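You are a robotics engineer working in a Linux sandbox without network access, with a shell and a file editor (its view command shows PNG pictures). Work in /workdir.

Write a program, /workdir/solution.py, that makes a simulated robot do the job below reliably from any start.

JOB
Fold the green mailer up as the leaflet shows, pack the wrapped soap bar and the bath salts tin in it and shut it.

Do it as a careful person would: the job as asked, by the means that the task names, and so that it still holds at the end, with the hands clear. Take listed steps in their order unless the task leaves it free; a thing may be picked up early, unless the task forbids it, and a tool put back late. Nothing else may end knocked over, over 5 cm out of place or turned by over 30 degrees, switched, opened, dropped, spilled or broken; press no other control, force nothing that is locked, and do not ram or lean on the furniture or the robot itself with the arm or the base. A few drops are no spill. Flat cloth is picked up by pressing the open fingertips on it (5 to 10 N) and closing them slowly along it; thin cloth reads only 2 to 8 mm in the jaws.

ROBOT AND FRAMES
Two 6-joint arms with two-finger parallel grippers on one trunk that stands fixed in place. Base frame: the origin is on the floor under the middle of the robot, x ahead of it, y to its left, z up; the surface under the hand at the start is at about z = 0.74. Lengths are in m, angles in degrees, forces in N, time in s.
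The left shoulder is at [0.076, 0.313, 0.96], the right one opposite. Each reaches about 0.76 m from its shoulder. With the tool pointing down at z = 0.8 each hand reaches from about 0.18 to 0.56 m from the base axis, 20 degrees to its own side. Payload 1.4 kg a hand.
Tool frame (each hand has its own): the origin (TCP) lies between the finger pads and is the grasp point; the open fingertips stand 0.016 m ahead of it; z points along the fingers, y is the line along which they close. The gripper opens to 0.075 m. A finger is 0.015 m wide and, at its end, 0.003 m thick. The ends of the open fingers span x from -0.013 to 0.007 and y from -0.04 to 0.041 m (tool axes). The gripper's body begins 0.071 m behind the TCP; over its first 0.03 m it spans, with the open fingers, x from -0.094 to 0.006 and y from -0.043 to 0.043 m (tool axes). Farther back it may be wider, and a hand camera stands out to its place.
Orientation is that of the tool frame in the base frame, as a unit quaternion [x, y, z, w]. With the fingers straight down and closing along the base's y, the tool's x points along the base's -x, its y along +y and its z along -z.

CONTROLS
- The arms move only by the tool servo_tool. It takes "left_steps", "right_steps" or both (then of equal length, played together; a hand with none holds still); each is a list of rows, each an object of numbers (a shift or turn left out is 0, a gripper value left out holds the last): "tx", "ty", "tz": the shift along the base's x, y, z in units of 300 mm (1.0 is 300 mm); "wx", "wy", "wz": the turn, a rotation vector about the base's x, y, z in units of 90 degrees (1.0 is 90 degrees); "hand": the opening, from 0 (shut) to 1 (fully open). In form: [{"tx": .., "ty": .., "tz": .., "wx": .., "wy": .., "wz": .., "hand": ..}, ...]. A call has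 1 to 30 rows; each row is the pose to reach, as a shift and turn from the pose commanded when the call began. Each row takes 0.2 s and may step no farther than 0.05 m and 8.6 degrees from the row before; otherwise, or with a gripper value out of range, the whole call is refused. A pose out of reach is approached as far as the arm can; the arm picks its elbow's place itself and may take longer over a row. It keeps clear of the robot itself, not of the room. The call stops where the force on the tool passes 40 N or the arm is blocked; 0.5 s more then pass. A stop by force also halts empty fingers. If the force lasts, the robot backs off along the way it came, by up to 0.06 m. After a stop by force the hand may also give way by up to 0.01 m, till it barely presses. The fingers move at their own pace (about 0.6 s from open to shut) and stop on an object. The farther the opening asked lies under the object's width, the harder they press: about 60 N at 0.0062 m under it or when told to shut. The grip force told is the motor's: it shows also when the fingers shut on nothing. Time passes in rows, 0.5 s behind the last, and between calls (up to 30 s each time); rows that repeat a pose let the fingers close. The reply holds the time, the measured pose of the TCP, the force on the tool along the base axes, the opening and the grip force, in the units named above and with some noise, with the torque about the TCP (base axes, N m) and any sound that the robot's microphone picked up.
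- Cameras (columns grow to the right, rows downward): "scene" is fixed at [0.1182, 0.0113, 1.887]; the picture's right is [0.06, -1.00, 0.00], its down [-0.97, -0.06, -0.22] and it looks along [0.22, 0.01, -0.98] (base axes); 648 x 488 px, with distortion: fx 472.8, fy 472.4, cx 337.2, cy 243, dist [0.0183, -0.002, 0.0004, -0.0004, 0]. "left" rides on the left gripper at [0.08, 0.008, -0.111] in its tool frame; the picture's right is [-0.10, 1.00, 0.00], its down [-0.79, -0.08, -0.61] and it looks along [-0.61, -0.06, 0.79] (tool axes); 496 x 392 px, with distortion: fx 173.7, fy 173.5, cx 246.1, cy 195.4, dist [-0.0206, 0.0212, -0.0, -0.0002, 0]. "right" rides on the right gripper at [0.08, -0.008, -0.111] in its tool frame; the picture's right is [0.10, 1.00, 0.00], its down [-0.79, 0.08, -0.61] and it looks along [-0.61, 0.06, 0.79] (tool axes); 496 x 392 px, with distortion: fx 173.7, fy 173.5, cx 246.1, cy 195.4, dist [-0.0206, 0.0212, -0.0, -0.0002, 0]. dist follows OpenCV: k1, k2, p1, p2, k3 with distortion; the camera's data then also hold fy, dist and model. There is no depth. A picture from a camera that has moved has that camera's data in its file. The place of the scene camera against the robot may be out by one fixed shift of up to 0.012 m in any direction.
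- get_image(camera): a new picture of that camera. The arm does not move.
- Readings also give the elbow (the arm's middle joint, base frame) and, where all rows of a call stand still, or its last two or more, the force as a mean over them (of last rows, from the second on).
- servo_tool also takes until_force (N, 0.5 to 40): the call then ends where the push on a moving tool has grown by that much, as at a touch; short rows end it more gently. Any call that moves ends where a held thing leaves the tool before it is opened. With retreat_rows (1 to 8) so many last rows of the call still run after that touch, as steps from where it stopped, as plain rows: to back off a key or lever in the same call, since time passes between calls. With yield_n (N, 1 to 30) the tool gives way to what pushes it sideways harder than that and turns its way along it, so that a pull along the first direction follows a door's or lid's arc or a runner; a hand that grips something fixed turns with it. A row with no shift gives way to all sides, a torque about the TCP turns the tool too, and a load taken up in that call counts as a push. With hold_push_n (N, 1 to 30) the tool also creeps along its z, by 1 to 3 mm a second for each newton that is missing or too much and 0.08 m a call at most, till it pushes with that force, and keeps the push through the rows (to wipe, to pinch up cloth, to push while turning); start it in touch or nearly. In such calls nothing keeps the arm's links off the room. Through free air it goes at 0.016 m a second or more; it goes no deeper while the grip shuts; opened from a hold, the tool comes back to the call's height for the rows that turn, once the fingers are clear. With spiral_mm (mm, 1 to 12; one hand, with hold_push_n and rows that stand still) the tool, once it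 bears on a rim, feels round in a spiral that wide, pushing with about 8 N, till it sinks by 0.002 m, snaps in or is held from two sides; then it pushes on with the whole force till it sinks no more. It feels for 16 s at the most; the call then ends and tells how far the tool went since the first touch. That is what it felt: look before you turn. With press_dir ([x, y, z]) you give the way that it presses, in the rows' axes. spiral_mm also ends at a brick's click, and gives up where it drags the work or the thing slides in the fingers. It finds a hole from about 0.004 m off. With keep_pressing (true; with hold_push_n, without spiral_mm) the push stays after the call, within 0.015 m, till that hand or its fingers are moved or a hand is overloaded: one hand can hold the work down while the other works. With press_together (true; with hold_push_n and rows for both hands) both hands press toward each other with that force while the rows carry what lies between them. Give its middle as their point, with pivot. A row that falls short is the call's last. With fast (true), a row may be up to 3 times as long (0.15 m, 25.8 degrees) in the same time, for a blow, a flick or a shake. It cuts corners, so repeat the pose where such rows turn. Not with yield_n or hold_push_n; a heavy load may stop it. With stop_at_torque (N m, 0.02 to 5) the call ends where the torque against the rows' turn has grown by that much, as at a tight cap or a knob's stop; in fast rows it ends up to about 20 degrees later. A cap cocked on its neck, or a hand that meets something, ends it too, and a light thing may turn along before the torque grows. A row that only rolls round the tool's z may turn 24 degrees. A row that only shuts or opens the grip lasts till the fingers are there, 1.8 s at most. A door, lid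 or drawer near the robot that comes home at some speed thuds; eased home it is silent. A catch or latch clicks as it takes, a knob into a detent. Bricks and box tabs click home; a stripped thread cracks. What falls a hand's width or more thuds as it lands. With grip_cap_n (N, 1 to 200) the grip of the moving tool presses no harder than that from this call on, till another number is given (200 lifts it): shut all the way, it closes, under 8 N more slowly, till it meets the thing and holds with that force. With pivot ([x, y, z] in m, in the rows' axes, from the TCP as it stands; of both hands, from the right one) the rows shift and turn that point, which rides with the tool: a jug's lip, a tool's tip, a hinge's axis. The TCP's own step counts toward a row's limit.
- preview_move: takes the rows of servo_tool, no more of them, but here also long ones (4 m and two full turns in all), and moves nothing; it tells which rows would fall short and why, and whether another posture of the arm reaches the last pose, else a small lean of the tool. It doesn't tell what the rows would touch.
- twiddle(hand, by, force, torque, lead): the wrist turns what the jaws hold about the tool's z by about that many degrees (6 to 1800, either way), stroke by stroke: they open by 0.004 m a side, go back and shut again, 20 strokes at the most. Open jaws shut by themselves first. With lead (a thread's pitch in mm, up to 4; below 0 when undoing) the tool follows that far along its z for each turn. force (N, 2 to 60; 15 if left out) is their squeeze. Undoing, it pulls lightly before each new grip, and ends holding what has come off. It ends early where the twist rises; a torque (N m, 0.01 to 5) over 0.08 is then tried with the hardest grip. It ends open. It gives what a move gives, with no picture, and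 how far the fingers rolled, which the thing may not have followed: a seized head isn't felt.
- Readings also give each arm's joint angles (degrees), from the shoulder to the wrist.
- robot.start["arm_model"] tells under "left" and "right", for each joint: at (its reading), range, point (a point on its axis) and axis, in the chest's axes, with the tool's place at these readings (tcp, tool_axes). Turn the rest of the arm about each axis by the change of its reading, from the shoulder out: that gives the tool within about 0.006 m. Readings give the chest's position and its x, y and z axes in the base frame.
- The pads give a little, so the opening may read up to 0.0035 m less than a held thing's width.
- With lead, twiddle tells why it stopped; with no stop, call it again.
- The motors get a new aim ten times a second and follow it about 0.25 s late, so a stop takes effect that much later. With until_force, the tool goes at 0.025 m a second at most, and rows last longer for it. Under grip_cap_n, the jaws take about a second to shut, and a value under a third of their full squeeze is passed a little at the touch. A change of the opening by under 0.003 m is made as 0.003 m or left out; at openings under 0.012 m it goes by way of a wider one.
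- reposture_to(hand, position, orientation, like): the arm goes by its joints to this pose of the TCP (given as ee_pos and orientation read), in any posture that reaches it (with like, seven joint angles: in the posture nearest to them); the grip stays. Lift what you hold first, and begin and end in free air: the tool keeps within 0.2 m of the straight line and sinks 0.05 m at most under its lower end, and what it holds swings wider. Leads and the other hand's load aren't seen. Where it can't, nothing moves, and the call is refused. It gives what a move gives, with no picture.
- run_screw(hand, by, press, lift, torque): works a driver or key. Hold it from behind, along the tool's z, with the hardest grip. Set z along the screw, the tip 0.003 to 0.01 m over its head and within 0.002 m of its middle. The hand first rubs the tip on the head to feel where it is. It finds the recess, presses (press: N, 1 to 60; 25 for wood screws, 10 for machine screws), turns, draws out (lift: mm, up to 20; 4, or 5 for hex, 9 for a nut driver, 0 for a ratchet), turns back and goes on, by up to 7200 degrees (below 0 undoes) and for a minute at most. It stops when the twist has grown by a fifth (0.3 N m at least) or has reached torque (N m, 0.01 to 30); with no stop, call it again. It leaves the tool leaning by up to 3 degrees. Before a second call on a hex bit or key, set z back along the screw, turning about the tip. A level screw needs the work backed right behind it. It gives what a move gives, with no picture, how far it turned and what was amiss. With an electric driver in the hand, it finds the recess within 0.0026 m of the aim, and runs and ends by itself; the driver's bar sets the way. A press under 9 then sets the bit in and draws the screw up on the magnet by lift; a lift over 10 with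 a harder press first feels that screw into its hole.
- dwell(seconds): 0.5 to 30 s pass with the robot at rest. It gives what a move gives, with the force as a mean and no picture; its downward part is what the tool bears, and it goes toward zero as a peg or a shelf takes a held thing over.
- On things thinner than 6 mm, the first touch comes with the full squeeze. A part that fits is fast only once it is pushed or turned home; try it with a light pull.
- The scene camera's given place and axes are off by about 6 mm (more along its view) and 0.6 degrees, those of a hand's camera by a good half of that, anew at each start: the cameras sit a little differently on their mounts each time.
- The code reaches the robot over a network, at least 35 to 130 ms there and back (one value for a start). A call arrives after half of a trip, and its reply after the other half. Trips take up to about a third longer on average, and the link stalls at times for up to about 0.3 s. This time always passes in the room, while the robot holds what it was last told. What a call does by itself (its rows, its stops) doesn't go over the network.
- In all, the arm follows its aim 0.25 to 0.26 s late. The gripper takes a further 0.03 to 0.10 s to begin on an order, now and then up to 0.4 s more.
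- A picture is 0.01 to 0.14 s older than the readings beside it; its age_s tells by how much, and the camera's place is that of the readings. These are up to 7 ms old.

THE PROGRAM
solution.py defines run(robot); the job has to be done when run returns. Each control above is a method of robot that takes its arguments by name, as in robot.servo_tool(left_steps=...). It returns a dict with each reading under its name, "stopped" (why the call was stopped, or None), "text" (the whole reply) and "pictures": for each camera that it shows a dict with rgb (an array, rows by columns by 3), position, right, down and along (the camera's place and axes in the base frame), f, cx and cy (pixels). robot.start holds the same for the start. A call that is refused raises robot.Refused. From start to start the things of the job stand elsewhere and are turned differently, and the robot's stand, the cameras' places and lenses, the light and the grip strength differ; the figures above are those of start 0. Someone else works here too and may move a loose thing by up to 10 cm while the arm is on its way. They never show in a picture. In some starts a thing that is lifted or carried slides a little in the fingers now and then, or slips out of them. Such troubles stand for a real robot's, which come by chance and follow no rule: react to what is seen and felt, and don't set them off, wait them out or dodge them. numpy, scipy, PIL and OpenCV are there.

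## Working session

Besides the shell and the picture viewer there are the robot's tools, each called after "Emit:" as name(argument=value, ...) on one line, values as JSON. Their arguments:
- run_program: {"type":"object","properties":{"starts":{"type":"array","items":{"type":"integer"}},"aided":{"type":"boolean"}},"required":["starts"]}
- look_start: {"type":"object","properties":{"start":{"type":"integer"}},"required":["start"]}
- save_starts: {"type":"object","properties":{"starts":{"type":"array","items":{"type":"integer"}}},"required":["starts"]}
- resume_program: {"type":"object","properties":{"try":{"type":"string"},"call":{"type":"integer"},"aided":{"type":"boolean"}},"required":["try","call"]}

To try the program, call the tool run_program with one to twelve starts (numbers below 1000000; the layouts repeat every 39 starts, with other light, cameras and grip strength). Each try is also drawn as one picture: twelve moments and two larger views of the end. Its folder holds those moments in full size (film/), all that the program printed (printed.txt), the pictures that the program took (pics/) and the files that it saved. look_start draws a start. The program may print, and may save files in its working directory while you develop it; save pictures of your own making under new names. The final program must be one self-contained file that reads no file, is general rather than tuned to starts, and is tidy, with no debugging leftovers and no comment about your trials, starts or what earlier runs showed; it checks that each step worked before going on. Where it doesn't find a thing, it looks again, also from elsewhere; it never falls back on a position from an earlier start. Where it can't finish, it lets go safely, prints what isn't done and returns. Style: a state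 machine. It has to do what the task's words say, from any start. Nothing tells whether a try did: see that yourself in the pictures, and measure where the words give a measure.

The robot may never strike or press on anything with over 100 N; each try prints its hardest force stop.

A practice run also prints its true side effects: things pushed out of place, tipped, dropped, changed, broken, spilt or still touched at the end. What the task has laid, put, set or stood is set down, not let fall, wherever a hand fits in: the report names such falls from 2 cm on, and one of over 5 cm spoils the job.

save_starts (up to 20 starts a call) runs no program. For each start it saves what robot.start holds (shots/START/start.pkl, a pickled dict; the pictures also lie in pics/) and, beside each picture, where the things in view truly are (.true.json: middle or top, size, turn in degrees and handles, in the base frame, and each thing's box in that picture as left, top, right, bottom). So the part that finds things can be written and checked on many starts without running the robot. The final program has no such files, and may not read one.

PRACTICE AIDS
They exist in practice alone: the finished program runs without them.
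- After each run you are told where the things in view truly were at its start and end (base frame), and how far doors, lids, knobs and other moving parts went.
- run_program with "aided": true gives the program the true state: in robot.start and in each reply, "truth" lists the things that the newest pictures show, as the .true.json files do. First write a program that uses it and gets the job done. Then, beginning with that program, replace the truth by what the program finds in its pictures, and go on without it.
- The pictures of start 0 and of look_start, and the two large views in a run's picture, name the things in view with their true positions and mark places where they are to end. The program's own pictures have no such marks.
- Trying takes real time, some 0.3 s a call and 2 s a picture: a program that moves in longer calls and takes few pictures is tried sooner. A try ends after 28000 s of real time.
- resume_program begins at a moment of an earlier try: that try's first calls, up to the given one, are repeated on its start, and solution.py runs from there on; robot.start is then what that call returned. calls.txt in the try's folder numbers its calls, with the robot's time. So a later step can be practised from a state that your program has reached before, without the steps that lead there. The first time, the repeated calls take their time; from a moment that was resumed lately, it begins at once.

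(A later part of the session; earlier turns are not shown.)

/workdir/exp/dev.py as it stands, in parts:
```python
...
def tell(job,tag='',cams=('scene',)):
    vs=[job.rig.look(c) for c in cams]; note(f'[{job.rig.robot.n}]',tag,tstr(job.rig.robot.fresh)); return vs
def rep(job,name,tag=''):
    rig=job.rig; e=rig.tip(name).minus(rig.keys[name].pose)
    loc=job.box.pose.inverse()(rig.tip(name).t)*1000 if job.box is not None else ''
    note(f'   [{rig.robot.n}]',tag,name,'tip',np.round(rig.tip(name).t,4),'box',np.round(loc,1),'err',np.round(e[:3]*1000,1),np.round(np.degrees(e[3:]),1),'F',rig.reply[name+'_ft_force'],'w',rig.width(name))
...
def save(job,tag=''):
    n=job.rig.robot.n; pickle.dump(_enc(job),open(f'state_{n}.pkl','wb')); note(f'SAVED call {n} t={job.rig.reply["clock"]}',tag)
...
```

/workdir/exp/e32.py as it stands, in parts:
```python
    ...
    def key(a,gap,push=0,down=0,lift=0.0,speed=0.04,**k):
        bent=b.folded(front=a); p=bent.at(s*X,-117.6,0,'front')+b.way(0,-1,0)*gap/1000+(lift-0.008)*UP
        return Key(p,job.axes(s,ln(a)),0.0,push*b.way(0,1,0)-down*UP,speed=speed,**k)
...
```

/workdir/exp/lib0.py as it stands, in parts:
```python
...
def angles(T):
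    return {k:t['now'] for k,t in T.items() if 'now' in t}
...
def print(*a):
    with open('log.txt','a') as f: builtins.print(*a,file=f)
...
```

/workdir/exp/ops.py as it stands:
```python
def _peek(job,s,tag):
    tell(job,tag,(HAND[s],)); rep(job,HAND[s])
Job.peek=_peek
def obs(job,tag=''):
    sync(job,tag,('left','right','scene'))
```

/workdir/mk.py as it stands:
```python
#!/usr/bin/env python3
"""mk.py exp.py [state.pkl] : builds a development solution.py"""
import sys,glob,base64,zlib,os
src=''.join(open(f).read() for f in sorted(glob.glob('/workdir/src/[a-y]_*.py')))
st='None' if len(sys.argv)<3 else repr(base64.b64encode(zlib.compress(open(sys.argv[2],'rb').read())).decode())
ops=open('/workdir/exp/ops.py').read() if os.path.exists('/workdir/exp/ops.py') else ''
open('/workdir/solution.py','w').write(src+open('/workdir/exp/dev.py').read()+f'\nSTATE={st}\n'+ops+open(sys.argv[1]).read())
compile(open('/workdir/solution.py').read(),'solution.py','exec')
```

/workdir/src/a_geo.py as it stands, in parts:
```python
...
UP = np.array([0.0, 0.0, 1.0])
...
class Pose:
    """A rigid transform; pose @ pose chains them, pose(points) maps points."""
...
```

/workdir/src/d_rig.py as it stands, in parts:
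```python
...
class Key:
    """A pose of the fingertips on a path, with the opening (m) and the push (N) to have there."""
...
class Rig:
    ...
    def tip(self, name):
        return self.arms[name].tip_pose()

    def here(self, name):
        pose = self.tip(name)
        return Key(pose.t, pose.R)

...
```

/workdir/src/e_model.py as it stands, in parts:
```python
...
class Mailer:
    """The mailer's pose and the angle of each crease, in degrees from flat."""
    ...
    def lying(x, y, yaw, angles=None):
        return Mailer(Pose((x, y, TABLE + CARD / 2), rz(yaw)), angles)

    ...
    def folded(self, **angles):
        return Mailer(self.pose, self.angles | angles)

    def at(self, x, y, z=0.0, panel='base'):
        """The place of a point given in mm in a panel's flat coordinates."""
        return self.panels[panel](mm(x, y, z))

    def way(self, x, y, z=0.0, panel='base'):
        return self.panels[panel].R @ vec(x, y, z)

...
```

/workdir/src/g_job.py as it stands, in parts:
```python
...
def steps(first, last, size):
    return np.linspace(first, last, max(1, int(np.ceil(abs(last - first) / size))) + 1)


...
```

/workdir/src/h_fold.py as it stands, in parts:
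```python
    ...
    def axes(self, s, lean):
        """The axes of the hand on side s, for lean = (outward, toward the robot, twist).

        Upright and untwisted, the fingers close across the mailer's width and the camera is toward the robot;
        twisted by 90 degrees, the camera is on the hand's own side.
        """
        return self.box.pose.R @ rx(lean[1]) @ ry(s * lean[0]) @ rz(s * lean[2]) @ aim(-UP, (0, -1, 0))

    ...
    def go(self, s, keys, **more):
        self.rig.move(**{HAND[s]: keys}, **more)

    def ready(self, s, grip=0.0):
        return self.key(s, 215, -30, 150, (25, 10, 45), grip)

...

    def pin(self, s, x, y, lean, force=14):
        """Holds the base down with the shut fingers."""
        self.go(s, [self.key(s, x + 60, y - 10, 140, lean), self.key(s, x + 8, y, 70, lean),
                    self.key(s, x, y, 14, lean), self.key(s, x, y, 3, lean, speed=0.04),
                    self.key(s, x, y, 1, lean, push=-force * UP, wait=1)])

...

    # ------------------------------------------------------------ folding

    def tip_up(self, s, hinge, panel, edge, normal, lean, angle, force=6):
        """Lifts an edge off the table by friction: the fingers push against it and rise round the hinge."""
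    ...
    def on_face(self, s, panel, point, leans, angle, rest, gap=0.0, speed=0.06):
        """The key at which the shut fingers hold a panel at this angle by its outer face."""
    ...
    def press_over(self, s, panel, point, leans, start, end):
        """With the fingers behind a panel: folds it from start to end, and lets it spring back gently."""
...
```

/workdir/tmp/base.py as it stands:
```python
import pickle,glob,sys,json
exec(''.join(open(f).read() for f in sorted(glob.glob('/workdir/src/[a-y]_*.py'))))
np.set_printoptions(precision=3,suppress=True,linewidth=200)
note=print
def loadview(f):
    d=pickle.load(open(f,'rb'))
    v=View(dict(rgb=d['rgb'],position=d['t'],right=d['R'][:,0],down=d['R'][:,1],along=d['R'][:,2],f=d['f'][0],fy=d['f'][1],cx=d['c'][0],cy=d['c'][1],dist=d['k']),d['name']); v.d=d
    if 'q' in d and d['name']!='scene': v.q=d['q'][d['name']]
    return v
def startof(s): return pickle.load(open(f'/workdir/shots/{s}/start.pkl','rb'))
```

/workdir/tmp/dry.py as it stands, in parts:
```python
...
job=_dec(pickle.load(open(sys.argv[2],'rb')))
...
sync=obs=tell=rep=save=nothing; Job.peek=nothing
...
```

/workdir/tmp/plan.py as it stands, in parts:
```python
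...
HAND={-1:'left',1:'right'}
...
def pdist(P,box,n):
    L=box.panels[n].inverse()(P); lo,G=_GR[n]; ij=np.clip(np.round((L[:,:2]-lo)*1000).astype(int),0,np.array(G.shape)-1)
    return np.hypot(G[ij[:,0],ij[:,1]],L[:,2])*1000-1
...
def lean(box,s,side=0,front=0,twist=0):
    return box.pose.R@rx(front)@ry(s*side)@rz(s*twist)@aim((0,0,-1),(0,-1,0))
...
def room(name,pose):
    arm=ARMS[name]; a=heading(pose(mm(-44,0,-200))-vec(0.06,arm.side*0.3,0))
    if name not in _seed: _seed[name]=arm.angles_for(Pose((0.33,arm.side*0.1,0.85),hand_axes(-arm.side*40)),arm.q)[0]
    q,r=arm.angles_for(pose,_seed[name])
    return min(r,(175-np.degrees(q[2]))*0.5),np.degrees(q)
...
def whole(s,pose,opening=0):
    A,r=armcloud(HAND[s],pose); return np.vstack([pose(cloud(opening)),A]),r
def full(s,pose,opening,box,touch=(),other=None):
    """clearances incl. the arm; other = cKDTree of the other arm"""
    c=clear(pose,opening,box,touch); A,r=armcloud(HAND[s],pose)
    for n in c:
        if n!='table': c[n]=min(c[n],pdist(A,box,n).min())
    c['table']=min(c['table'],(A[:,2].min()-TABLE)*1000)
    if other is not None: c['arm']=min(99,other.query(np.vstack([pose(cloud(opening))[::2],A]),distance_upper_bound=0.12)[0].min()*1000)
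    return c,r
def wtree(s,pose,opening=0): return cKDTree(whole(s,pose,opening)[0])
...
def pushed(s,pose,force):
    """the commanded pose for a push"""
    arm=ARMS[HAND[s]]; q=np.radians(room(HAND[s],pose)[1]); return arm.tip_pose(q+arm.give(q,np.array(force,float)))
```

View /workdir/tmp/m.png

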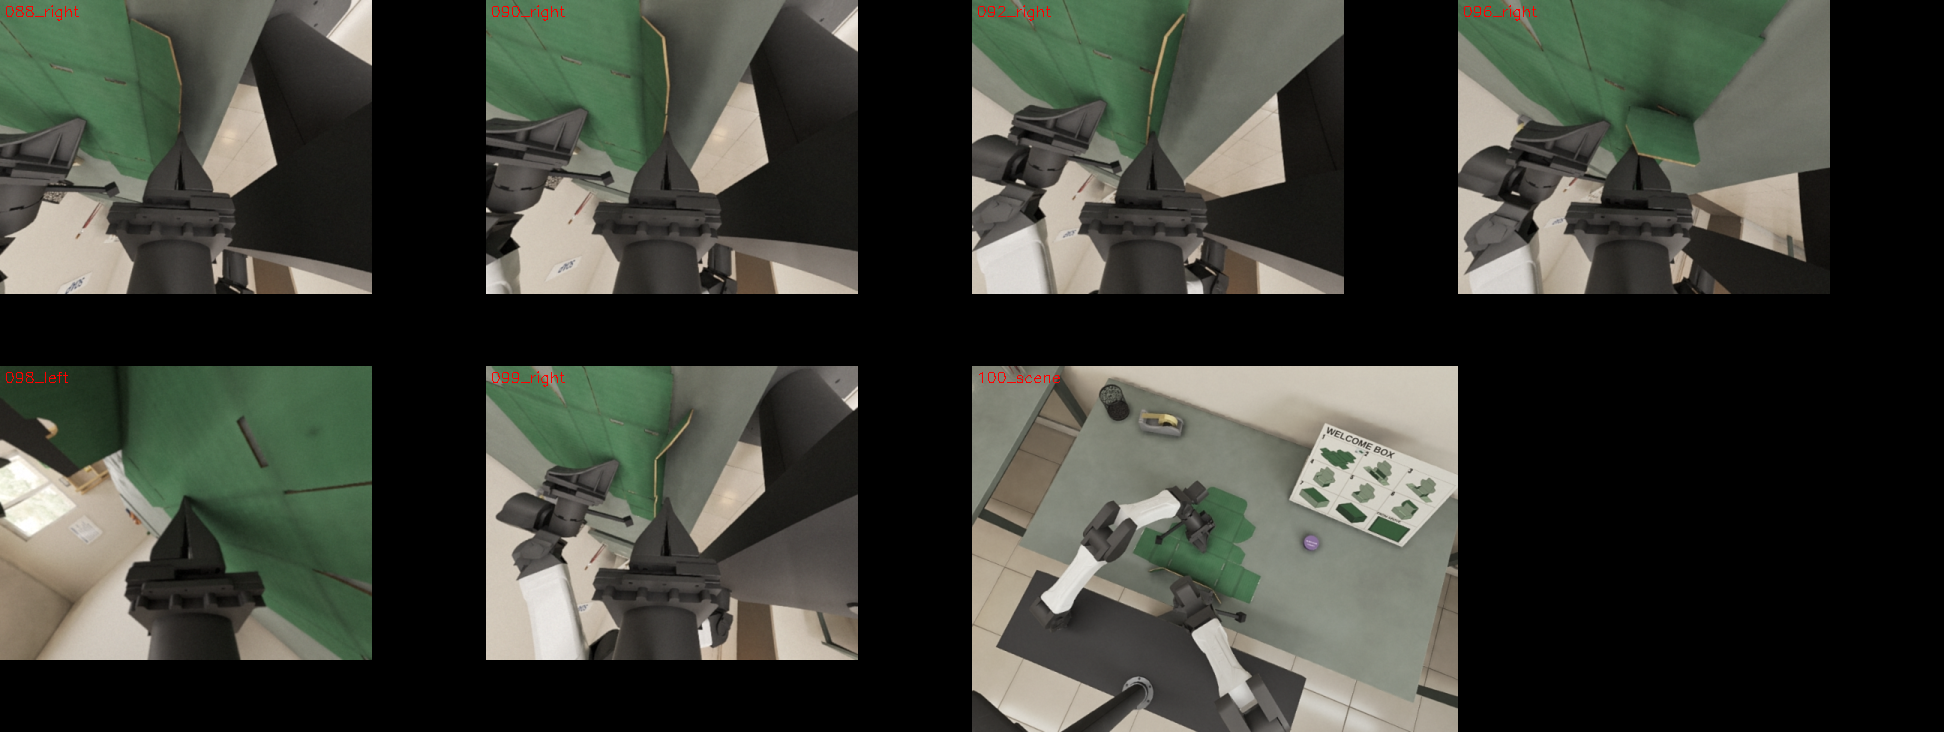

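```bash
cd /workdir && cat > exp/e33.py <<'EOF'
def main(job):
    rig=job.rig; sync(job); s=1; b=job.box
    K=lambda x,y,z,l,**k: job.key(s,x,y,z,l,**k); L=lambda x,y,z,l,**k: job.key(-s,x,y,z,l,**k)
    job.go(s,[K(130,-100,130,(25,15,80)),job.ready(s)])
    P=(18,0,90)
    job.go(-s,[L(-14,44,1,(46,-22,50)),L(-14,44,14,(46,-22,50)),L(-12,10,60,(25,-8,80)),L(-12,-16,40,P),L(-12,-16,12,P),L(-12,-16,3,P,speed=0.04),L(-12,-16,1,P,push=-16*UP,wait=1)])
    obs(job,'pinned'); save(job)
    job.tip_up(s,'back','wingR',(s*104,215.6),(s*0.345,0.938),(-8,24,70),40,5)
    obs(job,'lid up'); save(job)
    job.box=job.box.folded(lid=max(job.box.angles['lid'],14)); b=job.box
    job.go(s,[K(190,190,70,(40,15,20)),K(160,188,12,(58,10,0)),K(155,188,5,(58,10,0),speed=0.04),K(120,188,5,(58,10,0),speed=0.04)]); job.peek(s,'under')
    job.go(s,[K(118,180,45,(64,5,0),push=0.6*UP),K(118,150,88,(64,-5,0),push=b.way(0,-0.6,0.6)),K(116,122,105,(62,-12,0),push=b.way(0,-1,0.3))],speed=0.06); job.peek(s,'upright')
    job.go(s,[K(66,112,88,(60,-18,0),push=b.way(-1,-1,0)),K(64,92,52,(56,-20,0),push=b.way(-1,-1.5,0))],speed=0.05); job.peek(s,'at wall')
    job.box=b.folded(back=0,lid=0); leans={60:(56,-20,0),110:(48,-12,0)}
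    job.go(s,[job.on_face(s,'back',(s*64,107),leans,a,0) for a in steps(62,112,8)]); tell(job,'112',('left','right','scene')); rep(job,'right'); save(job)
EOF
python3 tmp/dry.py exp/e33.py runs/046_start8/state_79.pkl
```

```text
main:4 r rows 9 room 32@2  
main:6 l rows 17 room 37@1  front5@15
tip_up:759 r rows 12 room 36@9  
tip_up:760 r rows 39 room 40@38  
tip_up:763 r rows 5 room 32@4  
main:11 r rows 23 room 29@15  wingR5@22 table5@22
main:12 r rows 12 room 23@8  
main:13 r rows 11 room 25@0  
main:15 r rows 9 room 29@0 arm 19@8 !!! 
time 35
```

```bash
cd /workdir && for P in "34,-6,90" "40,-8,90" "30,-6,100"; do sed -i "s/^    P=(.*)$/    P=($P)/" exp/e33.py; echo $P; python3 tmp/dry.py exp/e33.py runs/046_start8/state_79.pkl | grep -E "main:(6|13|15)"; done
```

```text
34,-6,90
main:6 l rows 17 room 37@1  front7@15
main:13 r rows 11 room 25@0  
main:15 r rows 9 room 29@0 arm 45@8 
40,-8,90
main:6 l rows 17 room 37@1  
main:13 r rows 11 room 25@0  
main:15 r rows 9 room 29@0 arm 56@8 
30,-6,100
main:6 l rows 18 room 37@1  
main:13 r rows 11 room 25@0  
main:15 r rows 9 room 29@0 arm 38@8 
```

```bash
cd /workdir && sed -i "s/^    P=(.*)$/    P=(40,-8,90)/" exp/e33.py && python3 - <<'EOF'
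s=open('/workdir/exp/e33.py').read()
s=s[:s.index("    job.go(s,[job.on_face")]+'''    hold=job.on_face(s,'back',(s*64,107),leans,134,0); hold.push=b.way(0,-1.2,-3.5)
    job.go(s,[*[job.on_face(s,'back',(s*64,107),leans,a,0) for a in steps(62,126,8)],hold]); tell(job,'134',('left','right','scene')); rep(job,'right'); save(job)
    job.go(-s,[L(-12,-16,1,P),L(-5,-18,14,P),L(35,-30,70,(42,0,90)),L(60,-80,90,(42,12,90)),L(150,-80,140,(30,12,60)),job.ready(-s)]); obs(job,'unpinned'); rep(job,'right'); save(job)
    job.box=job.box.folded(back=0,lid=0)
    job.press_over(s,'back',(s*64,107),leans,134,156)
    obs(job,'back'); save(job)
'''
open('/workdir/exp/e33.py','w').write(s)
EOF
python3 tmp/dry.py exp/e33.py runs/046_start8/state_79.pkl | tail -6; ./mk.py exp/e33.py runs/046_start8/state_79.pkl
```

```text
main:13 r rows 11 room 25@0  
main:16 r rows 11 room 29@0 arm 55@8 
main:17 l rows 15 room 29@6 arm 49@0 
press_over:779 r rows 4 room 38@0  
press_over:783 r rows 14 room 26@13  
time 44
```

Emit:
resume_program(try="046_start8", call=79, aided=true)

```text
start 8: the program ran to its end; ended at 158 s after 37 calls; force stops 0; side effects: none; picture: runs/047_start8/film.png
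truly, at the start (base frame, m): green mailer middle [0.437, -0.01, 0.741], turned -93.0 degrees; wrapped soap bar middle [0.572, 0.149, 0.749], turned -123.0 degrees; green mailer inside top [0.441, -0.011, 0.742], turned -93.0 degrees; bath salts tin middle [0.582, -0.338, 0.749], turned 94.0 degrees; green mailer left inner wall middle [0.447, 0.178, 0.741], turned to 0.0 degrees (shut 90.0, open 0.0); green mailer left wall top middle [0.445, 0.145, 0.741], turned to 0.0 degrees (shut 90.0, open 0.0); green mailer right inner wall middle [0.428, -0.198, 0.741], turned to 0.0 degrees (shut 90.0, open 0.0); green mailer left front ear middle [0.358, 0.107, 0.741], turned to -0.0 degrees (shut 90.0, open 0.0); green mailer left outer wall middle [0.443, 0.111, 0.741], turned to -0.0 degrees (shut 90.0, open 0.0); green mailer right wall top middle [0.43, -0.165, 0.741], turned to 0.0 degrees (shut 90.0, open 0.0)
truly, at the end (base frame, m): green mailer middle [0.365, 0.002, 0.744], turned -94.0 degrees; wrapped soap bar middle [0.559, 0.167, 0.749], turned -153.0 degrees; green mailer inside top [0.37, 0.002, 0.745], turned -94.0 degrees; green mailer right back ear middle [0.444, -0.116, 0.741], turned to 0.0 degrees (shut 90.0, open 0.0); green mailer right lid wing middle [0.53, -0.114, 0.759], turned to 13.7 degrees (shut 90.0, open 0.0); green mailer right wall top middle [0.356, -0.153, 0.744], turned to 0.0 degrees (shut 90.0, open 0.0); green mailer right outer wall middle [0.358, -0.12, 0.744], turned to 0.0 degrees (shut 90.0, open 0.0); green mailer right inner wall middle [0.354, -0.186, 0.744], turned to 0.0 degrees (shut 90.0, open 0.0); green mailer back wall middle [0.452, -0.004, 0.741], turned to 3.1 degrees (shut 90.0, open 0.0); green mailer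 left inner wall middle [0.377, 0.19, 0.744], turned to -0.0 degrees (shut 90.0, open 0.0); green mailer lid middle [0.537, -0.009, 0.753], turned to 13.1 degrees (shut 90.0, open 0.0); green mailer left front ear middle [0.301, 0.115, 0.776], turned to -35.4 degrees (shut 90.0, open 0.0); green mailer left wall top middle [0.375, 0.157, 0.744], turned to 0.0 degrees (shut 90.0, open 0.0); green mailer right front ear middle [0.288, -0.102, 0.776], turned to -35.4 degrees (shut 90.0, open 0.0); green mailer left outer wall middle [0.373, 0.124, 0.744], turned to 0.0 degrees (shut 90.0, open 0.0); green mailer tuck flap middle [0.617, -0.014, 0.772], turned to 0.1 degrees (shut 90.0, open 0.0)
truly, parts that move: green mailer left inner wall turns from 90 (shut) to 0 (open) degrees: 0 at the start, 0 to 0 on the way, -0 at the end; green mailer left wall top turns from 90 (shut) to 0 (open) degrees: 0 at the start, 0 to 0 on the way, 0 at the end; green mailer right inner wall turns from 90 (shut) to 0 (open) degrees: 0 at the start, 0 to 0 on the way, 0 at the end; green mailer left front ear turns from 90 (shut) to 0 (open) degrees: -0 at the start, -73.2 to -0 on the way, -35.4 at the end; green mailer left outer wall turns from 90 (shut) to 0 (open) degrees: -0 at the start, -0 to -0 on the way, 0 at the end; green mailer right wall top turns from 90 (shut) to 0 (open) degrees: 0 at the start, 0 to 0 on the way, 0 at the end; green mailer back wall turns from 90 (shut) to 0 (open) degrees: 0 at the start, 0 to 14.6 on the way, 3.1 at the end; green mailer front wall turns from 90 (shut) to 0 (open) degrees: 8.4 at the start, 8.4 to 163.3 on the way, 85 at the end
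```

```bash
cd /workdir && ./lg; ./last 4 0.7 '*' 12
```

```text
== /workdir/runs/047_start8
[80]  M [0.37, 0.002, 0.741] yaw -92.0 tilt 0 front=85 earFR=-35 earFL=-35
[85] pinned M [0.365, 0.002, 0.741] yaw -94.0 tilt 0 front=85 earFR=-35 earFL=-35
SAVED call 85 t=115.5 
[89] tip_up M [0.365, 0.002, 0.741] yaw -94.0 tilt 0 front=85 back=8 lid=47 earFR=-35 wingR=9 earFL=-35
   [89]  right tip [ 0.5207 -0.1236  0.8296] box [104.7 168.7  88.6] err [-11.2   0.9 -14.3] [-0.2  2.8  0.2] F [7.6, 2.4, -0.5] w 0.0
[93] lid up M [0.365, 0.002, 0.741] yaw -94.0 tilt 0 front=85 earFR=-35 wingR=0 earFL=-35
SAVED call 93 t=130.3 
[95] under M [0.365, 0.002, 0.741] yaw -94.0 tilt 0 front=85 lid=14 earFR=-35 wingR=1 earFL=-35
   [95]  right tip [ 0.5383 -0.1438  0.7432] box [123.4 187.9   2.2] err [-0.4 -3.3 -2.8] [-0.4  0.4  0. ] F [7.7, -1.4, -3.1] w 0.0
[97] upright M [0.365, 0.002, 0.741] yaw -94.0 tilt 0 front=85 back=2 lid=12 earFR=-35 wingR=17 earFL=-35
   [97]  right tip [ 0.4726 -0.1331  0.8435] box [118.1 121.5 102.5] err [-0.7 -2.1 -2.5] [0.3 0.6 0. ] F [7.7, -2.1, -2.1] w 0.0
[99] at wall M [0.365, 0.002, 0.741] yaw -94.0 tilt 0 front=85 back=3 lid=13 earFR=-35 wingR=17 earFL=-35
   [99]  right tip [ 0.4418 -0.0739  0.7962] box [61.7 85.9 55.2] err [-5.9  2.8  3.2] [0.8 1.4 0.2] F [-0.1, 0.2, 1.1] w 0.0
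[103] 134 M [0.365, 0.002, 0.741] yaw -94.0 tilt 0 front=85 back=3 earFR=-35 wingR=14 earFL=-35
   [103]  right tip [ 0.3691 -0.0783  0.7647] box [72.1 13.9 23.7] err [ -9.9  -7.3 -15.4] [-2.7  1.9  0.3] F [5.4, -0.3, -3.5] w 0.0
SAVED call 103 t=145.3 
[107] unpinned M [0.365, 0.002, 0.744] yaw -94.0 tilt 3 front=85 back=3 lid=13 earFR=-35 wingR=14 earFL=-35
   [107]  right tip [ 0.3695 -0.0781  0.7646] box [71.8 14.6 23.6] err [ -9.4  -7.1 -15.6] [-2.7  1.7  0.3] F [3.8, -0.1, -3.1] w 0.0
SAVED call 107 t=149.5 
[112] pressed back 156 M [0.365, 0.002, 0.744] yaw -94.0 tilt 3 front=85 back=3 lid=13 earFR=-35 wingR=14 earFL=-35
   [112]  right tip [ 0.3599 -0.0757  0.7624] box [70.2  4.8 21.4] err [-11.4  -5.3 -13.5] [-2.5  1.9  0.3] F [-0.8, -0.1, -2.0] w 0.0
[116] back M [0.365, 0.002, 0.744] yaw -94.0 tilt 3 back=3 lid=13 earFR=-35 wingR=14 earFL=-35
SAVED call 116 t=157.9 
SAVED call 116 t=157.9 end
```

View /workdir/tmp/m.png

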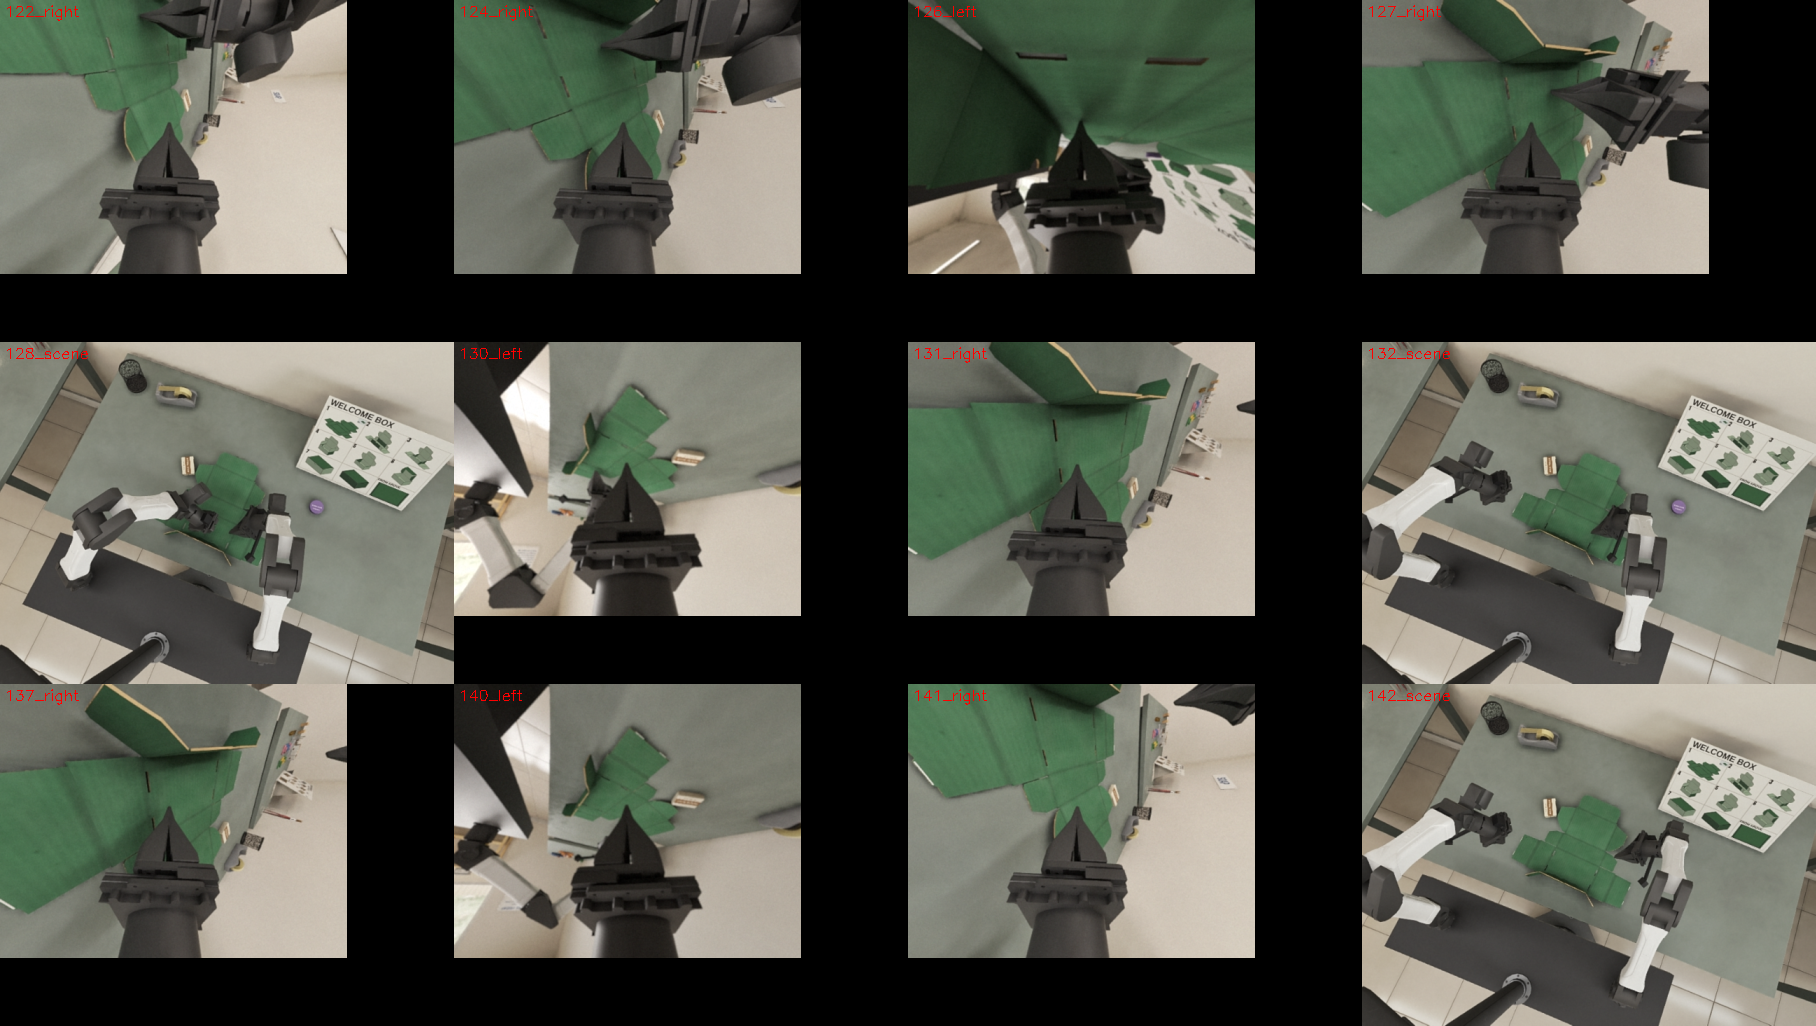

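```bash
cd /workdir && cat > exp/e34.py <<'EOF'
def main(job):
    rig=job.rig; s=1; job.box=b=job.box.folded(lid=14,back=0)
    K=lambda x,y,z,l,**k: job.key(s,x,y,z,l,**k); L=lambda x,y,z,l,**k: job.key(-s,x,y,z,l,**k); P=(40,-8,90)
    A=(56,4,0)
    job.go(s,[K(150,236,80,(35,10,20)),K(105,236,14,A),K(100,236,7,A,speed=0.04),K(66,236,7,A,speed=0.04)]); job.peek(s,'under')
    def C(back,lid,depth,l,push):
        m=b.folded(back=back,lid=lid); return Key(m.at(s*62,234,-depth,'lid'),job.axes(s,l),0.0,push*m.way(0,0,1,'lid'))
    job.go(s,[C(2,16,14,(58,2,0),0.3),C(15,25,12,(62,0,0),0.5),C(35,32,10,(64,-8,0),0.7),C(55,37,8,(62,-16,0),0.8)],speed=0.07); tell(job,'upright',('left','right')); rep(job,'right'); save(job)
    job.go(s,[K(62,99,100,(60,-18,0),push=b.way(0,-1,-0.5)),K(64,96,52,(56,-20,0),push=b.way(0,-1.5,-0.5))],speed=0.06); tell(job,'at wall',('left','right')); rep(job,'right')
    job.box=b.folded(back=0,lid=0); leans={60:(56,-20,0),110:(48,-12,0)}
    hold=job.on_face(s,'back',(s*64,107),leans,134,0); hold.push=b.way(0,-1.2,-3.5)
    job.go(s,[*[job.on_face(s,'back',(s*64,107),leans,a,0) for a in steps(62,126,8)],hold]); tell(job,'134',('left','right','scene')); rep(job,'right'); save(job)
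    h=rig.here('left').pose
    job.go(-s,[Key(h.t,h.R,push=-2*UP),Key(h.t+0.015*UP,h.R),L(35,-30,70,(42,0,90)),L(60,-80,90,(42,12,90)),L(150,-80,140,(30,12,60)),job.ready(-s)]); obs(job,'unpinned'); rep(job,'right'); save(job)
    job.box=job.box.folded(back=0,lid=0)
    job.press_over(s,'back',(s*64,107),leans,134,156)
    obs(job,'back'); save(job)
EOF
python3 tmp/dry.py exp/e34.py runs/047_start8/state_93.pkl; ./mk.py exp/e34.py runs/047_start8/state_93.pkl
```

```text
main:5 r rows 23 room 16@17  tuck1@22 lid4@22
main:8 r rows 19 room 15@1  tuck1@0 lid3@0 wingR7@0
main:9 r rows 11 room 24@0  
main:12 r rows 11 room 29@0 arm 55@8 
main:14 l rows 15 room 29@6 arm 53@0 front7@0
press_over:779 r rows 4 room 38@0  
press_over:783 r rows 14 room 29@10  
time 25
```

Emit:
resume_program(try="047_start8", call=93, aided=true)

```text
start 8: the program ran to its end; ended at 151 s after 16 calls; force stops 0; side effects: pillow box flap is still touched; picture: runs/048_start8/film.png
truly, at the start (base frame, m): green mailer middle [0.437, -0.01, 0.741], turned -93.0 degrees; wrapped soap bar middle [0.572, 0.149, 0.749], turned -123.0 degrees; green mailer inside top [0.441, -0.011, 0.742], turned -93.0 degrees; bath salts tin middle [0.582, -0.338, 0.749], turned 94.0 degrees; green mailer left inner wall middle [0.447, 0.178, 0.741], turned to 0.0 degrees (shut 90.0, open 0.0); green mailer left wall top middle [0.445, 0.145, 0.741], turned to 0.0 degrees (shut 90.0, open 0.0); green mailer right inner wall middle [0.428, -0.198, 0.741], turned to 0.0 degrees (shut 90.0, open 0.0); green mailer left front ear middle [0.358, 0.107, 0.741], turned to -0.0 degrees (shut 90.0, open 0.0); green mailer left outer wall middle [0.443, 0.111, 0.741], turned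 to -0.0 degrees (shut 90.0, open 0.0); green mailer right wall top middle [0.43, -0.165, 0.741], turned to 0.0 degrees (shut 90.0, open 0.0)
truly, at the end (base frame, m): green mailer middle [0.292, 0.07, 0.741], turned -126.0 degrees; wrapped soap bar middle [0.559, 0.167, 0.749], turned -153.0 degrees; green mailer inside top [0.295, 0.068, 0.742], turned -126.0 degrees; bath salts tin middle [0.582, -0.338, 0.749], turned 94.0 degrees; green mailer right lid wing middle [0.344, -0.097, 0.825], turned to 12.7 degrees (shut 90.0, open 0.0); green mailer lid middle [0.407, -0.012, 0.82], turned to -11.4 degrees (shut 90.0, open 0.0); green mailer right back ear middle [0.288, -0.066, 0.763], turned to 0.0 degrees (shut 90.0, open 0.0); green mailer back wall middle [0.354, 0.025, 0.764], turned to 48.0 degrees (shut 90.0, open 0.0); green mailer tuck flap middle [0.461, -0.051, 0.869], turned to -1.5 degrees (shut 90.0, open 0.0); green mailer left front ear middle [0.296, 0.201, 0.769], turned to -35.4 degrees (shut 90.0, open 0.0); green mailer left wall top middle [0.383, 0.196, 0.741], turned to 0.0 degrees (shut 90.0, open 0.0); green mailer left inner wall middle [0.402, 0.223, 0.741], turned to -0.0 degrees (shut 90.0, open 0.0); green mailer left outer wall middle [0.363, 0.169, 0.741], turned to 0.0 degrees (shut 90.0, open 0.0); green mailer right outer wall middle [0.221, -0.029, 0.741], turned to 0.0 degrees (shut 90.0, open 0.0); green mailer left lid wing middle [0.469, 0.073, 0.821], turned to 0.3 degrees (shut 90.0, open 0.0); green mailer right wall top middle [0.202, -0.056, 0.741], turned to 0.0 degrees (shut 90.0, open 0.0)
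truly, parts that move: green mailer left inner wall turns from 90 (shut) to 0 (open) degrees: 0 at the start, 0 to 0 on the way, -0 at the end; green mailer left wall top turns from 90 (shut) to 0 (open) degrees: 0 at the start, 0 to 0 on the way, 0 at the end; green mailer right inner wall turns from 90 (shut) to 0 (open) degrees: 0 at the start, 0 to 0 on the way, 0 at the end; green mailer left front ear turns from 90 (shut) to 0 (open) degrees: -0 at the start, -35.4 to -0 on the way, -35.4 at the end; green mailer left outer wall turns from 90 (shut) to 0 (open) degrees: -0 at the start, -0 to 0.1 on the way, 0 at the end; green mailer right wall top turns from 90 (shut) to 0 (open) degrees: 0 at the start, 0 to 0 on the way, 0 at the end; green mailer back wall turns from 90 (shut) to 0 (open) degrees: 0 at the start, 0 to 109.5 on the way, 48 at the end; green mailer right front ear turns from 90 (shut) to 0 (open) degrees: -35.4 at the start, -35.4 to -35.4 on the way, -35.4 at the end
```

```bash
cd /workdir && ./lg; ./last 5 0.6 '*' 15
```

```text
== /workdir/runs/048_start8
[95] under M [0.365, 0.002, 0.741] yaw -94.0 tilt 0 front=85 lid=13 earFR=-35 wingR=0 earFL=-35
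   [95]  right tip [ 0.5945 -0.0933  0.7509] box [ 68.4 239.8   9.9] err [ 3.6 -2.7  2.9] [-0.2 -0.8 -0.1] F [-0.8, -0.8, 3.3] w 0.0
[98] upright M [0.365, 0.002, 0.741] yaw -94.0 tilt 0 front=85 back=47 lid=43 tuck=-8 earFR=-35 wingR=0 earFL=-35
   [98]  right tip [ 0.4597 -0.08    0.8986] box [ 66.3 104.3 157.6] err [ 8.4 -5.  -9.4] [-1.2 -1.8 -0.7] F [10.2, 0.2, -1.8] w 0.0
SAVED call 98 t=140.6 
[101] at wall M [0.365, 0.002, 0.741] yaw -94.0 tilt 0 front=85 back=30 lid=65 tuck=-6 earFR=-35 wingR=0 earFL=-35
   [101]  right tip [ 0.4659 -0.0794  0.8062] box [ 65.2 110.4  65.2] err [14.3 -2.4 13.2] [ 2.2 -2.3 -1.3] F [-1.0, -0.5, 3.9] w 0.0
[105] 134 M [0.364, 0.002, 0.741] yaw -95.0 tilt 0 front=85 back=110 lid=-48 earFR=-35 wingR=26 earFL=-35
   [105]  right tip [ 0.3977 -0.0773  0.7775] box [68.7 42.3 36.5] err [18.7 -6.3 -2.6] [-0.6 -3.8 -1.7] F [6.9, -1.2, -0.7] w 0.0
SAVED call 105 t=146.9 
[109] unpinned M [0.292, 0.07, 0.741] yaw -126.0 tilt 0 back=48 lid=-11 tuck=-2 wingR=13 earFL=-35
   [109]  right tip [ 0.3768 -0.0753  0.773 ] box [ 59.2 153.4  32. ] err [-2.2 -4.3 -7.1] [-2.2  0.1 -0.3] F [2.4, -0.2, -0.4] w 0.0
SAVED call 109 t=151.1 
Traceback (most recent call last):
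  File "solution.py", line 853, in run
    try: main(job)
         ~~~~^^^^^
  File "solution.py", line 890, in main
    job.press_over(s,'back',(s*64,107),leans,134,156)
    ~~~~~~~~~~~~~~^^^^^^^^^^^^^^^^^^^^^^^^^^^^^^^^^^^
  File "solution.py", line 779, in press_over
    self.go(s, [self.on_face(s, panel, point, leans, a, rest) for a in steps(start, end, 8)])
    ~~~~~~~^^^^^^^^^^^^^^^^^^^^^^^^^^^^^^^^^^^^^^^^^^^^^^^^^^^^^^^^^^^^^^^^^^^^^^^^^^^^^^^^^^
  File "solution.py", line 726, in go
    self.rig.move(**{HAND[s]: keys}, **more)
    ~~~~~~~~~~~~~^^^^^^^^^^^^^^^^^^^^^^^^^^^
  File "solution.py", line 358, in move
    orders = {name: self.orders(name, r + r[-1:] * settle) for name, r in rows.items()}
                    ~~~~~~~~~~~^^^^^^^^^^^^^^^^^^^^^^^^^^^
  File "solution.py", line 346, in orders
    raise Trouble(f'the {name} hand cannot reach {np.round(pose.t, 3)}')
<run_path>.Trouble: the right hand cannot reach [0.266 0.002 0.776]

SAVED call 109 t=151.1 end
```

View /workdir/tmp/m.png

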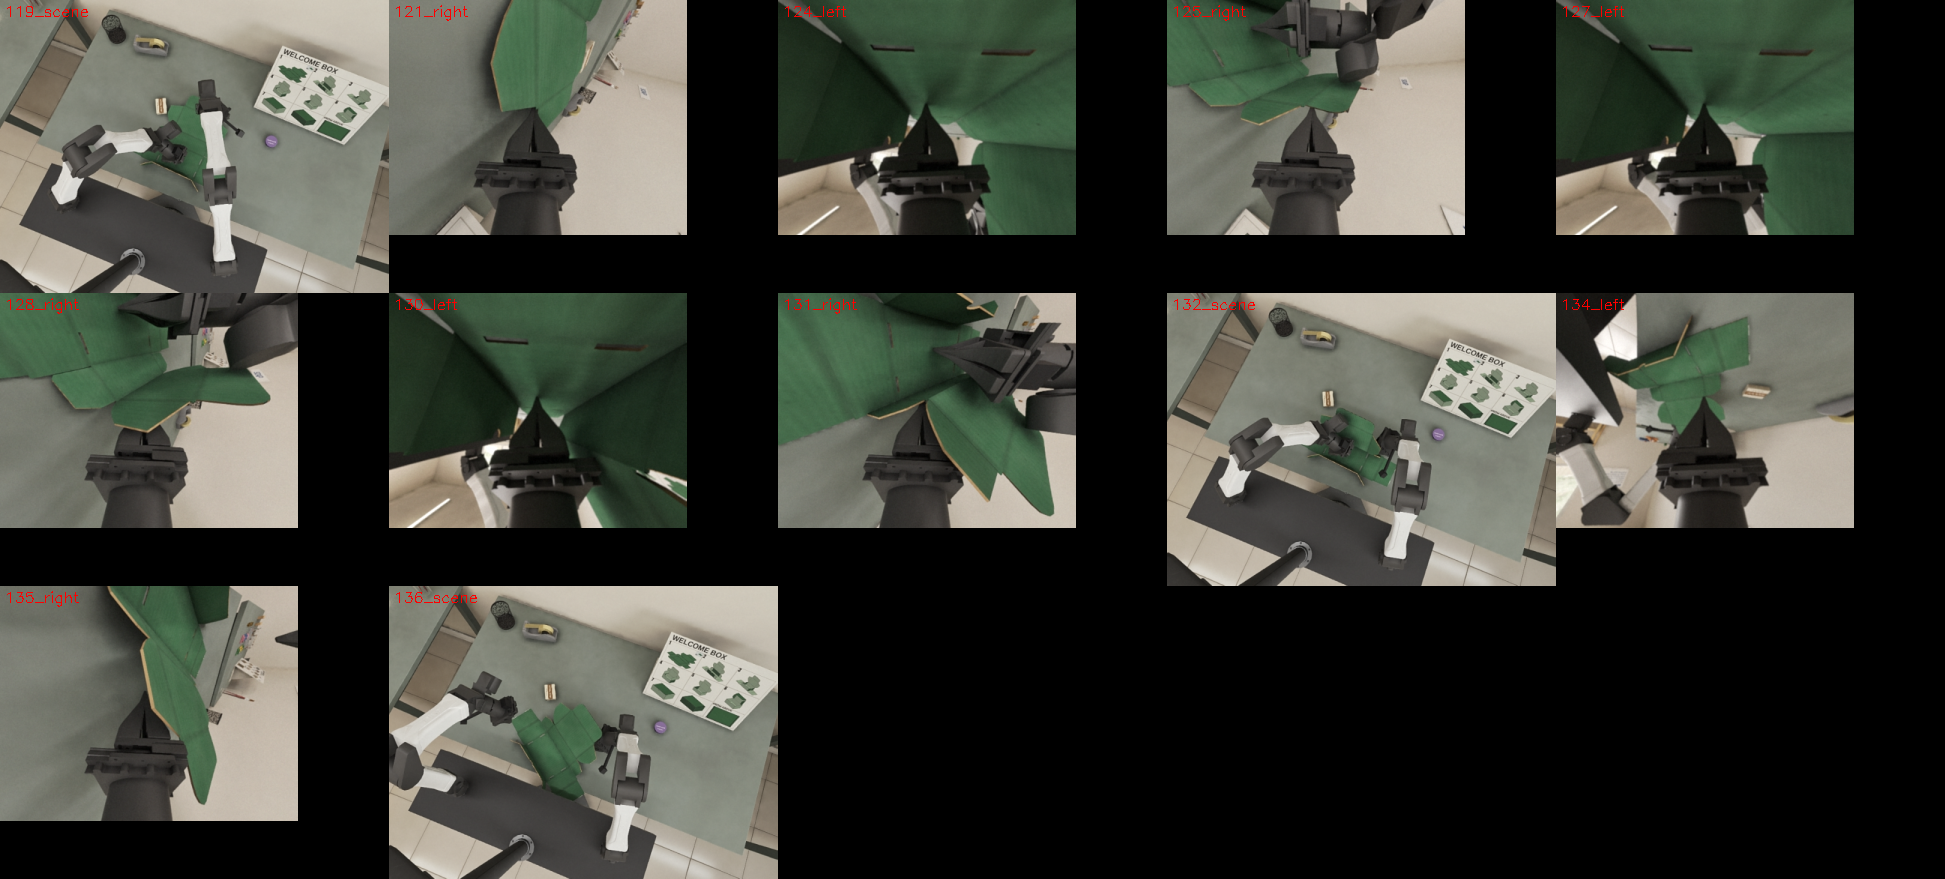

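```bash
cd /workdir && cat > tmp/p2.py <<'EOF'
exec(open('/workdir/tmp/plan.py').read())
b=Mailer.lying(0.369,0,-90,dict(front=10))
def lidmax(P,back):
    for lid in range(-120,30,4):
        m=b.folded(back=back,lid=lid)
        d={n:pdist(P,m,n).min() for n in('lid','tuck','wingL','wingR')}
        if min(d.values())<1.5: return lid,min(d,key=d.get)
    return 30,''
for x,y,l in [(15,-36,(30,12,90)),(-12,-36,(30,12,90)),(-12,-36,(30,25,90)),(-12,-36,(30,35,90)),(-12,-40,(15,35,90)),(-12,-40,(45,30,90)),(-12,-40,(45,30,120)),(-12,-40,(30,30,130)),(-12,-40,(20,30,160)),(-12,-40,(55,10,120)),(-12,-40,(10,45,90))]:
    pin=Pose(b.at(-x,y,1),lean(b,-1,*l)); P,r=whole(-1,pin); pp=pushed(-1,pin,-16*UP); T=wtree(-1,pp)
    w=[]
    for a in (90,120,155):
        m=b.folded(back=a); p=Pose(m.at(64,107,-3.5,'back'),lean(b,1,48,-12,0)); w.append(round(full(1,p,0,b,(),T)[0]['arm']))
    print(x,y,l,'room',round(r),round(room('left',pp)[0]),[lidmax(P,a) for a in(90,120,155)],'arm',w,'front',pdist(P,b,'front').min().round())
EOF
python3 tmp/p2.py
```

```text
15 -36 (30, 12, 90) room 23 22 [(30, ''), (-12, 'tuck'), (-60, 'lid')] arm [99, 99, 94] front 14.0
-12 -36 (30, 12, 90) room 26 24 [(30, ''), (-12, 'tuck'), (-60, 'lid')] arm [99, 91, 76] front 14.0
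-12 -36 (30, 25, 90) room 21 20 [(30, ''), (4, 'tuck'), (-40, 'lid')] arm [99, 99, 99] front 11.0
-12 -36 (30, 35, 90) room 18 8 [(30, ''), (16, 'tuck'), (-32, 'lid')] arm [99, 99, 99] front 9.0
-12 -40 (15, 35, 90) room 25 9 [(30, ''), (20, 'tuck'), (-28, 'lid')] arm [99, 99, 96] front 7.0
-12 -40 (45, 30, 90) room 15 10 [(30, ''), (12, 'tuck'), (-36, 'tuck')] arm [99, 99, 99] front 6.0
-12 -40 (45, 30, 120) room 13 -21 [(30, ''), (24, 'tuck'), (-48, 'wingL')] arm [99, 99, 99] front 4.0
-12 -40 (30, 30, 130) room 17 -25 [(30, ''), (12, 'wingL'), (-52, 'wingL')] arm [99, 99, 99] front 2.0
-12 -40 (20, 30, 160) room 10 -24 [(30, ''), (-4, 'lid'), (-56, 'tuck')] arm [99, 99, 99] front -1.0
-12 -40 (55, 10, 120) room 16 15 [(30, ''), (20, 'tuck'), (-52, 'lid')] arm [99, 99, 99] front 9.0
-12 -40 (10, 45, 90) room 9 -8 [(30, ''), (30, ''), (-20, 'wingR')] arm [99, 99, 99] front 5.0
```

```bash
cd /workdir && python3 - <<'EOF'
s=open('src/h_fold.py').read()
a=s.index("    def pin(self"); b=s.index("    # ------------------------------------------------------------ folding")
s=s[:a]+'''    def pin(self, s, x, y, lean, force, via=()):
        """Holds the base down with the shut fingers."""
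        self.go(s, [*via, self.key(s, x, y, 40, lean), self.key(s, x, y, 12, lean),
                    self.key(s, x, y, 3, lean, speed=0.04), self.key(s, x, y, 1, lean, push=-force * UP, wait=1)])

    def let_up(self, s):
        """The keys that take the pressing fingers off without dragging what they press on."""
        pose = self.rig.tip(HAND[s])
        return [Key(pose.t, pose.R, push=self.rig.keys[HAND[s]].push / 3), Key(pose.t + 0.015 * UP, pose.R)]

'''+s[b:]
open('src/h_fold.py','w').write(s)
EOF
cat > exp/e35.py <<'EOF'
def main(job):
    rig=job.rig; s=1; sync(job); b=job.box
    K=lambda x,y,z,l,**k: job.key(s,x,y,z,l,**k); L=lambda x,y,z,l,**k: job.key(-s,x,y,z,l,**k); P=(28,28,90)
    job.go(s,[K(130,-100,130,(25,5,80)),job.ready(s)])
    job.pin(-s,-12,-34,P,16,job.let_up(-s)); obs(job,'pinned'); save(job)
    job.tip_up(s,'back','wingR',(s*104,215.6),(s*0.345,0.938),(-8,24,70),40,5)
    obs(job,'lid up'); job.box=b=job.box.folded(lid=14,back=0)
    A=(56,4,0)
    job.go(s,[K(150,236,80,(35,10,20)),K(105,236,14,A),K(100,236,7,A,speed=0.04),K(64,236,7,A,speed=0.04)]); save(job)
    def C(back,lid,depth,l,push):
        m=b.folded(back=back,lid=lid); return Key(m.at(s*62,234,-depth,'lid'),job.axes(s,l),0.0,push*m.way(0,0,1,'lid'))
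    job.go(s,[C(2,16,14,(58,2,0),0.3),C(15,25,12,(62,0,0),0.5),C(35,32,10,(64,-8,0),0.7),C(55,35,8,(62,-16,0),0.8)],speed=0.07); tell(job,'upright',('left','right')); rep(job,'right')
    job.go(s,[K(62,104,100,(60,-18,0),push=b.way(0,-0.8,-0.8)),K(64,100,50,(56,-20,0),push=b.way(0,-1.5,-1.5))],speed=0.06); tell(job,'at wall',('left','right')); rep(job,'right'); save(job)
    job.box=b.folded(back=0,lid=0); leans={60:(56,-20,0),110:(48,-12,0)}
    job.press_over(s,'back',(s*64,109),leans,55,165)
    obs(job,'back'); save(job); job.box=job.box.folded(back=80,lid=-15)
    job.go(s,[K(190,120,130,(45,0,0)),job.ready(s)])
    job.pin(-s,-12,18,(30,2,90),16,job.let_up(-s)); obs(job,'pinned C'); save(job)
EOF
python3 tmp/dry.py exp/e35.py runs/044_start8/state_64.pkl; ./mk.py exp/e35.py runs/044_start8/state_64.pkl
```

```text
main:4 r rows 10 room 39@4  
pin:738 l rows 19 room 39@0  table5@0
tip_up:757 r rows 12 room 36@9  
tip_up:758 r rows 39 room 40@38  
tip_up:761 r rows 5 room 32@4  
main:9 r rows 23 room -90@11 !!!  wingR-1@22 lid1@22 tuck4@22
main:12 r rows 18 room -90@0 !!!  table-280@12 wingR-1@10 lid5@0 tuck6@0
main:13 r rows 11 room -90@0 !!!  table-280@0
press_over:777 r rows 16 room -90@0 !!!  table-280@15
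press_over:781 r rows 14 room -90@0 !!!  table-280@13
main:17 r rows 12 room -90@0 !!!  table-280@3
pin:738 l rows 11 room 41@0  back5@10 lid5@10
time 48
```

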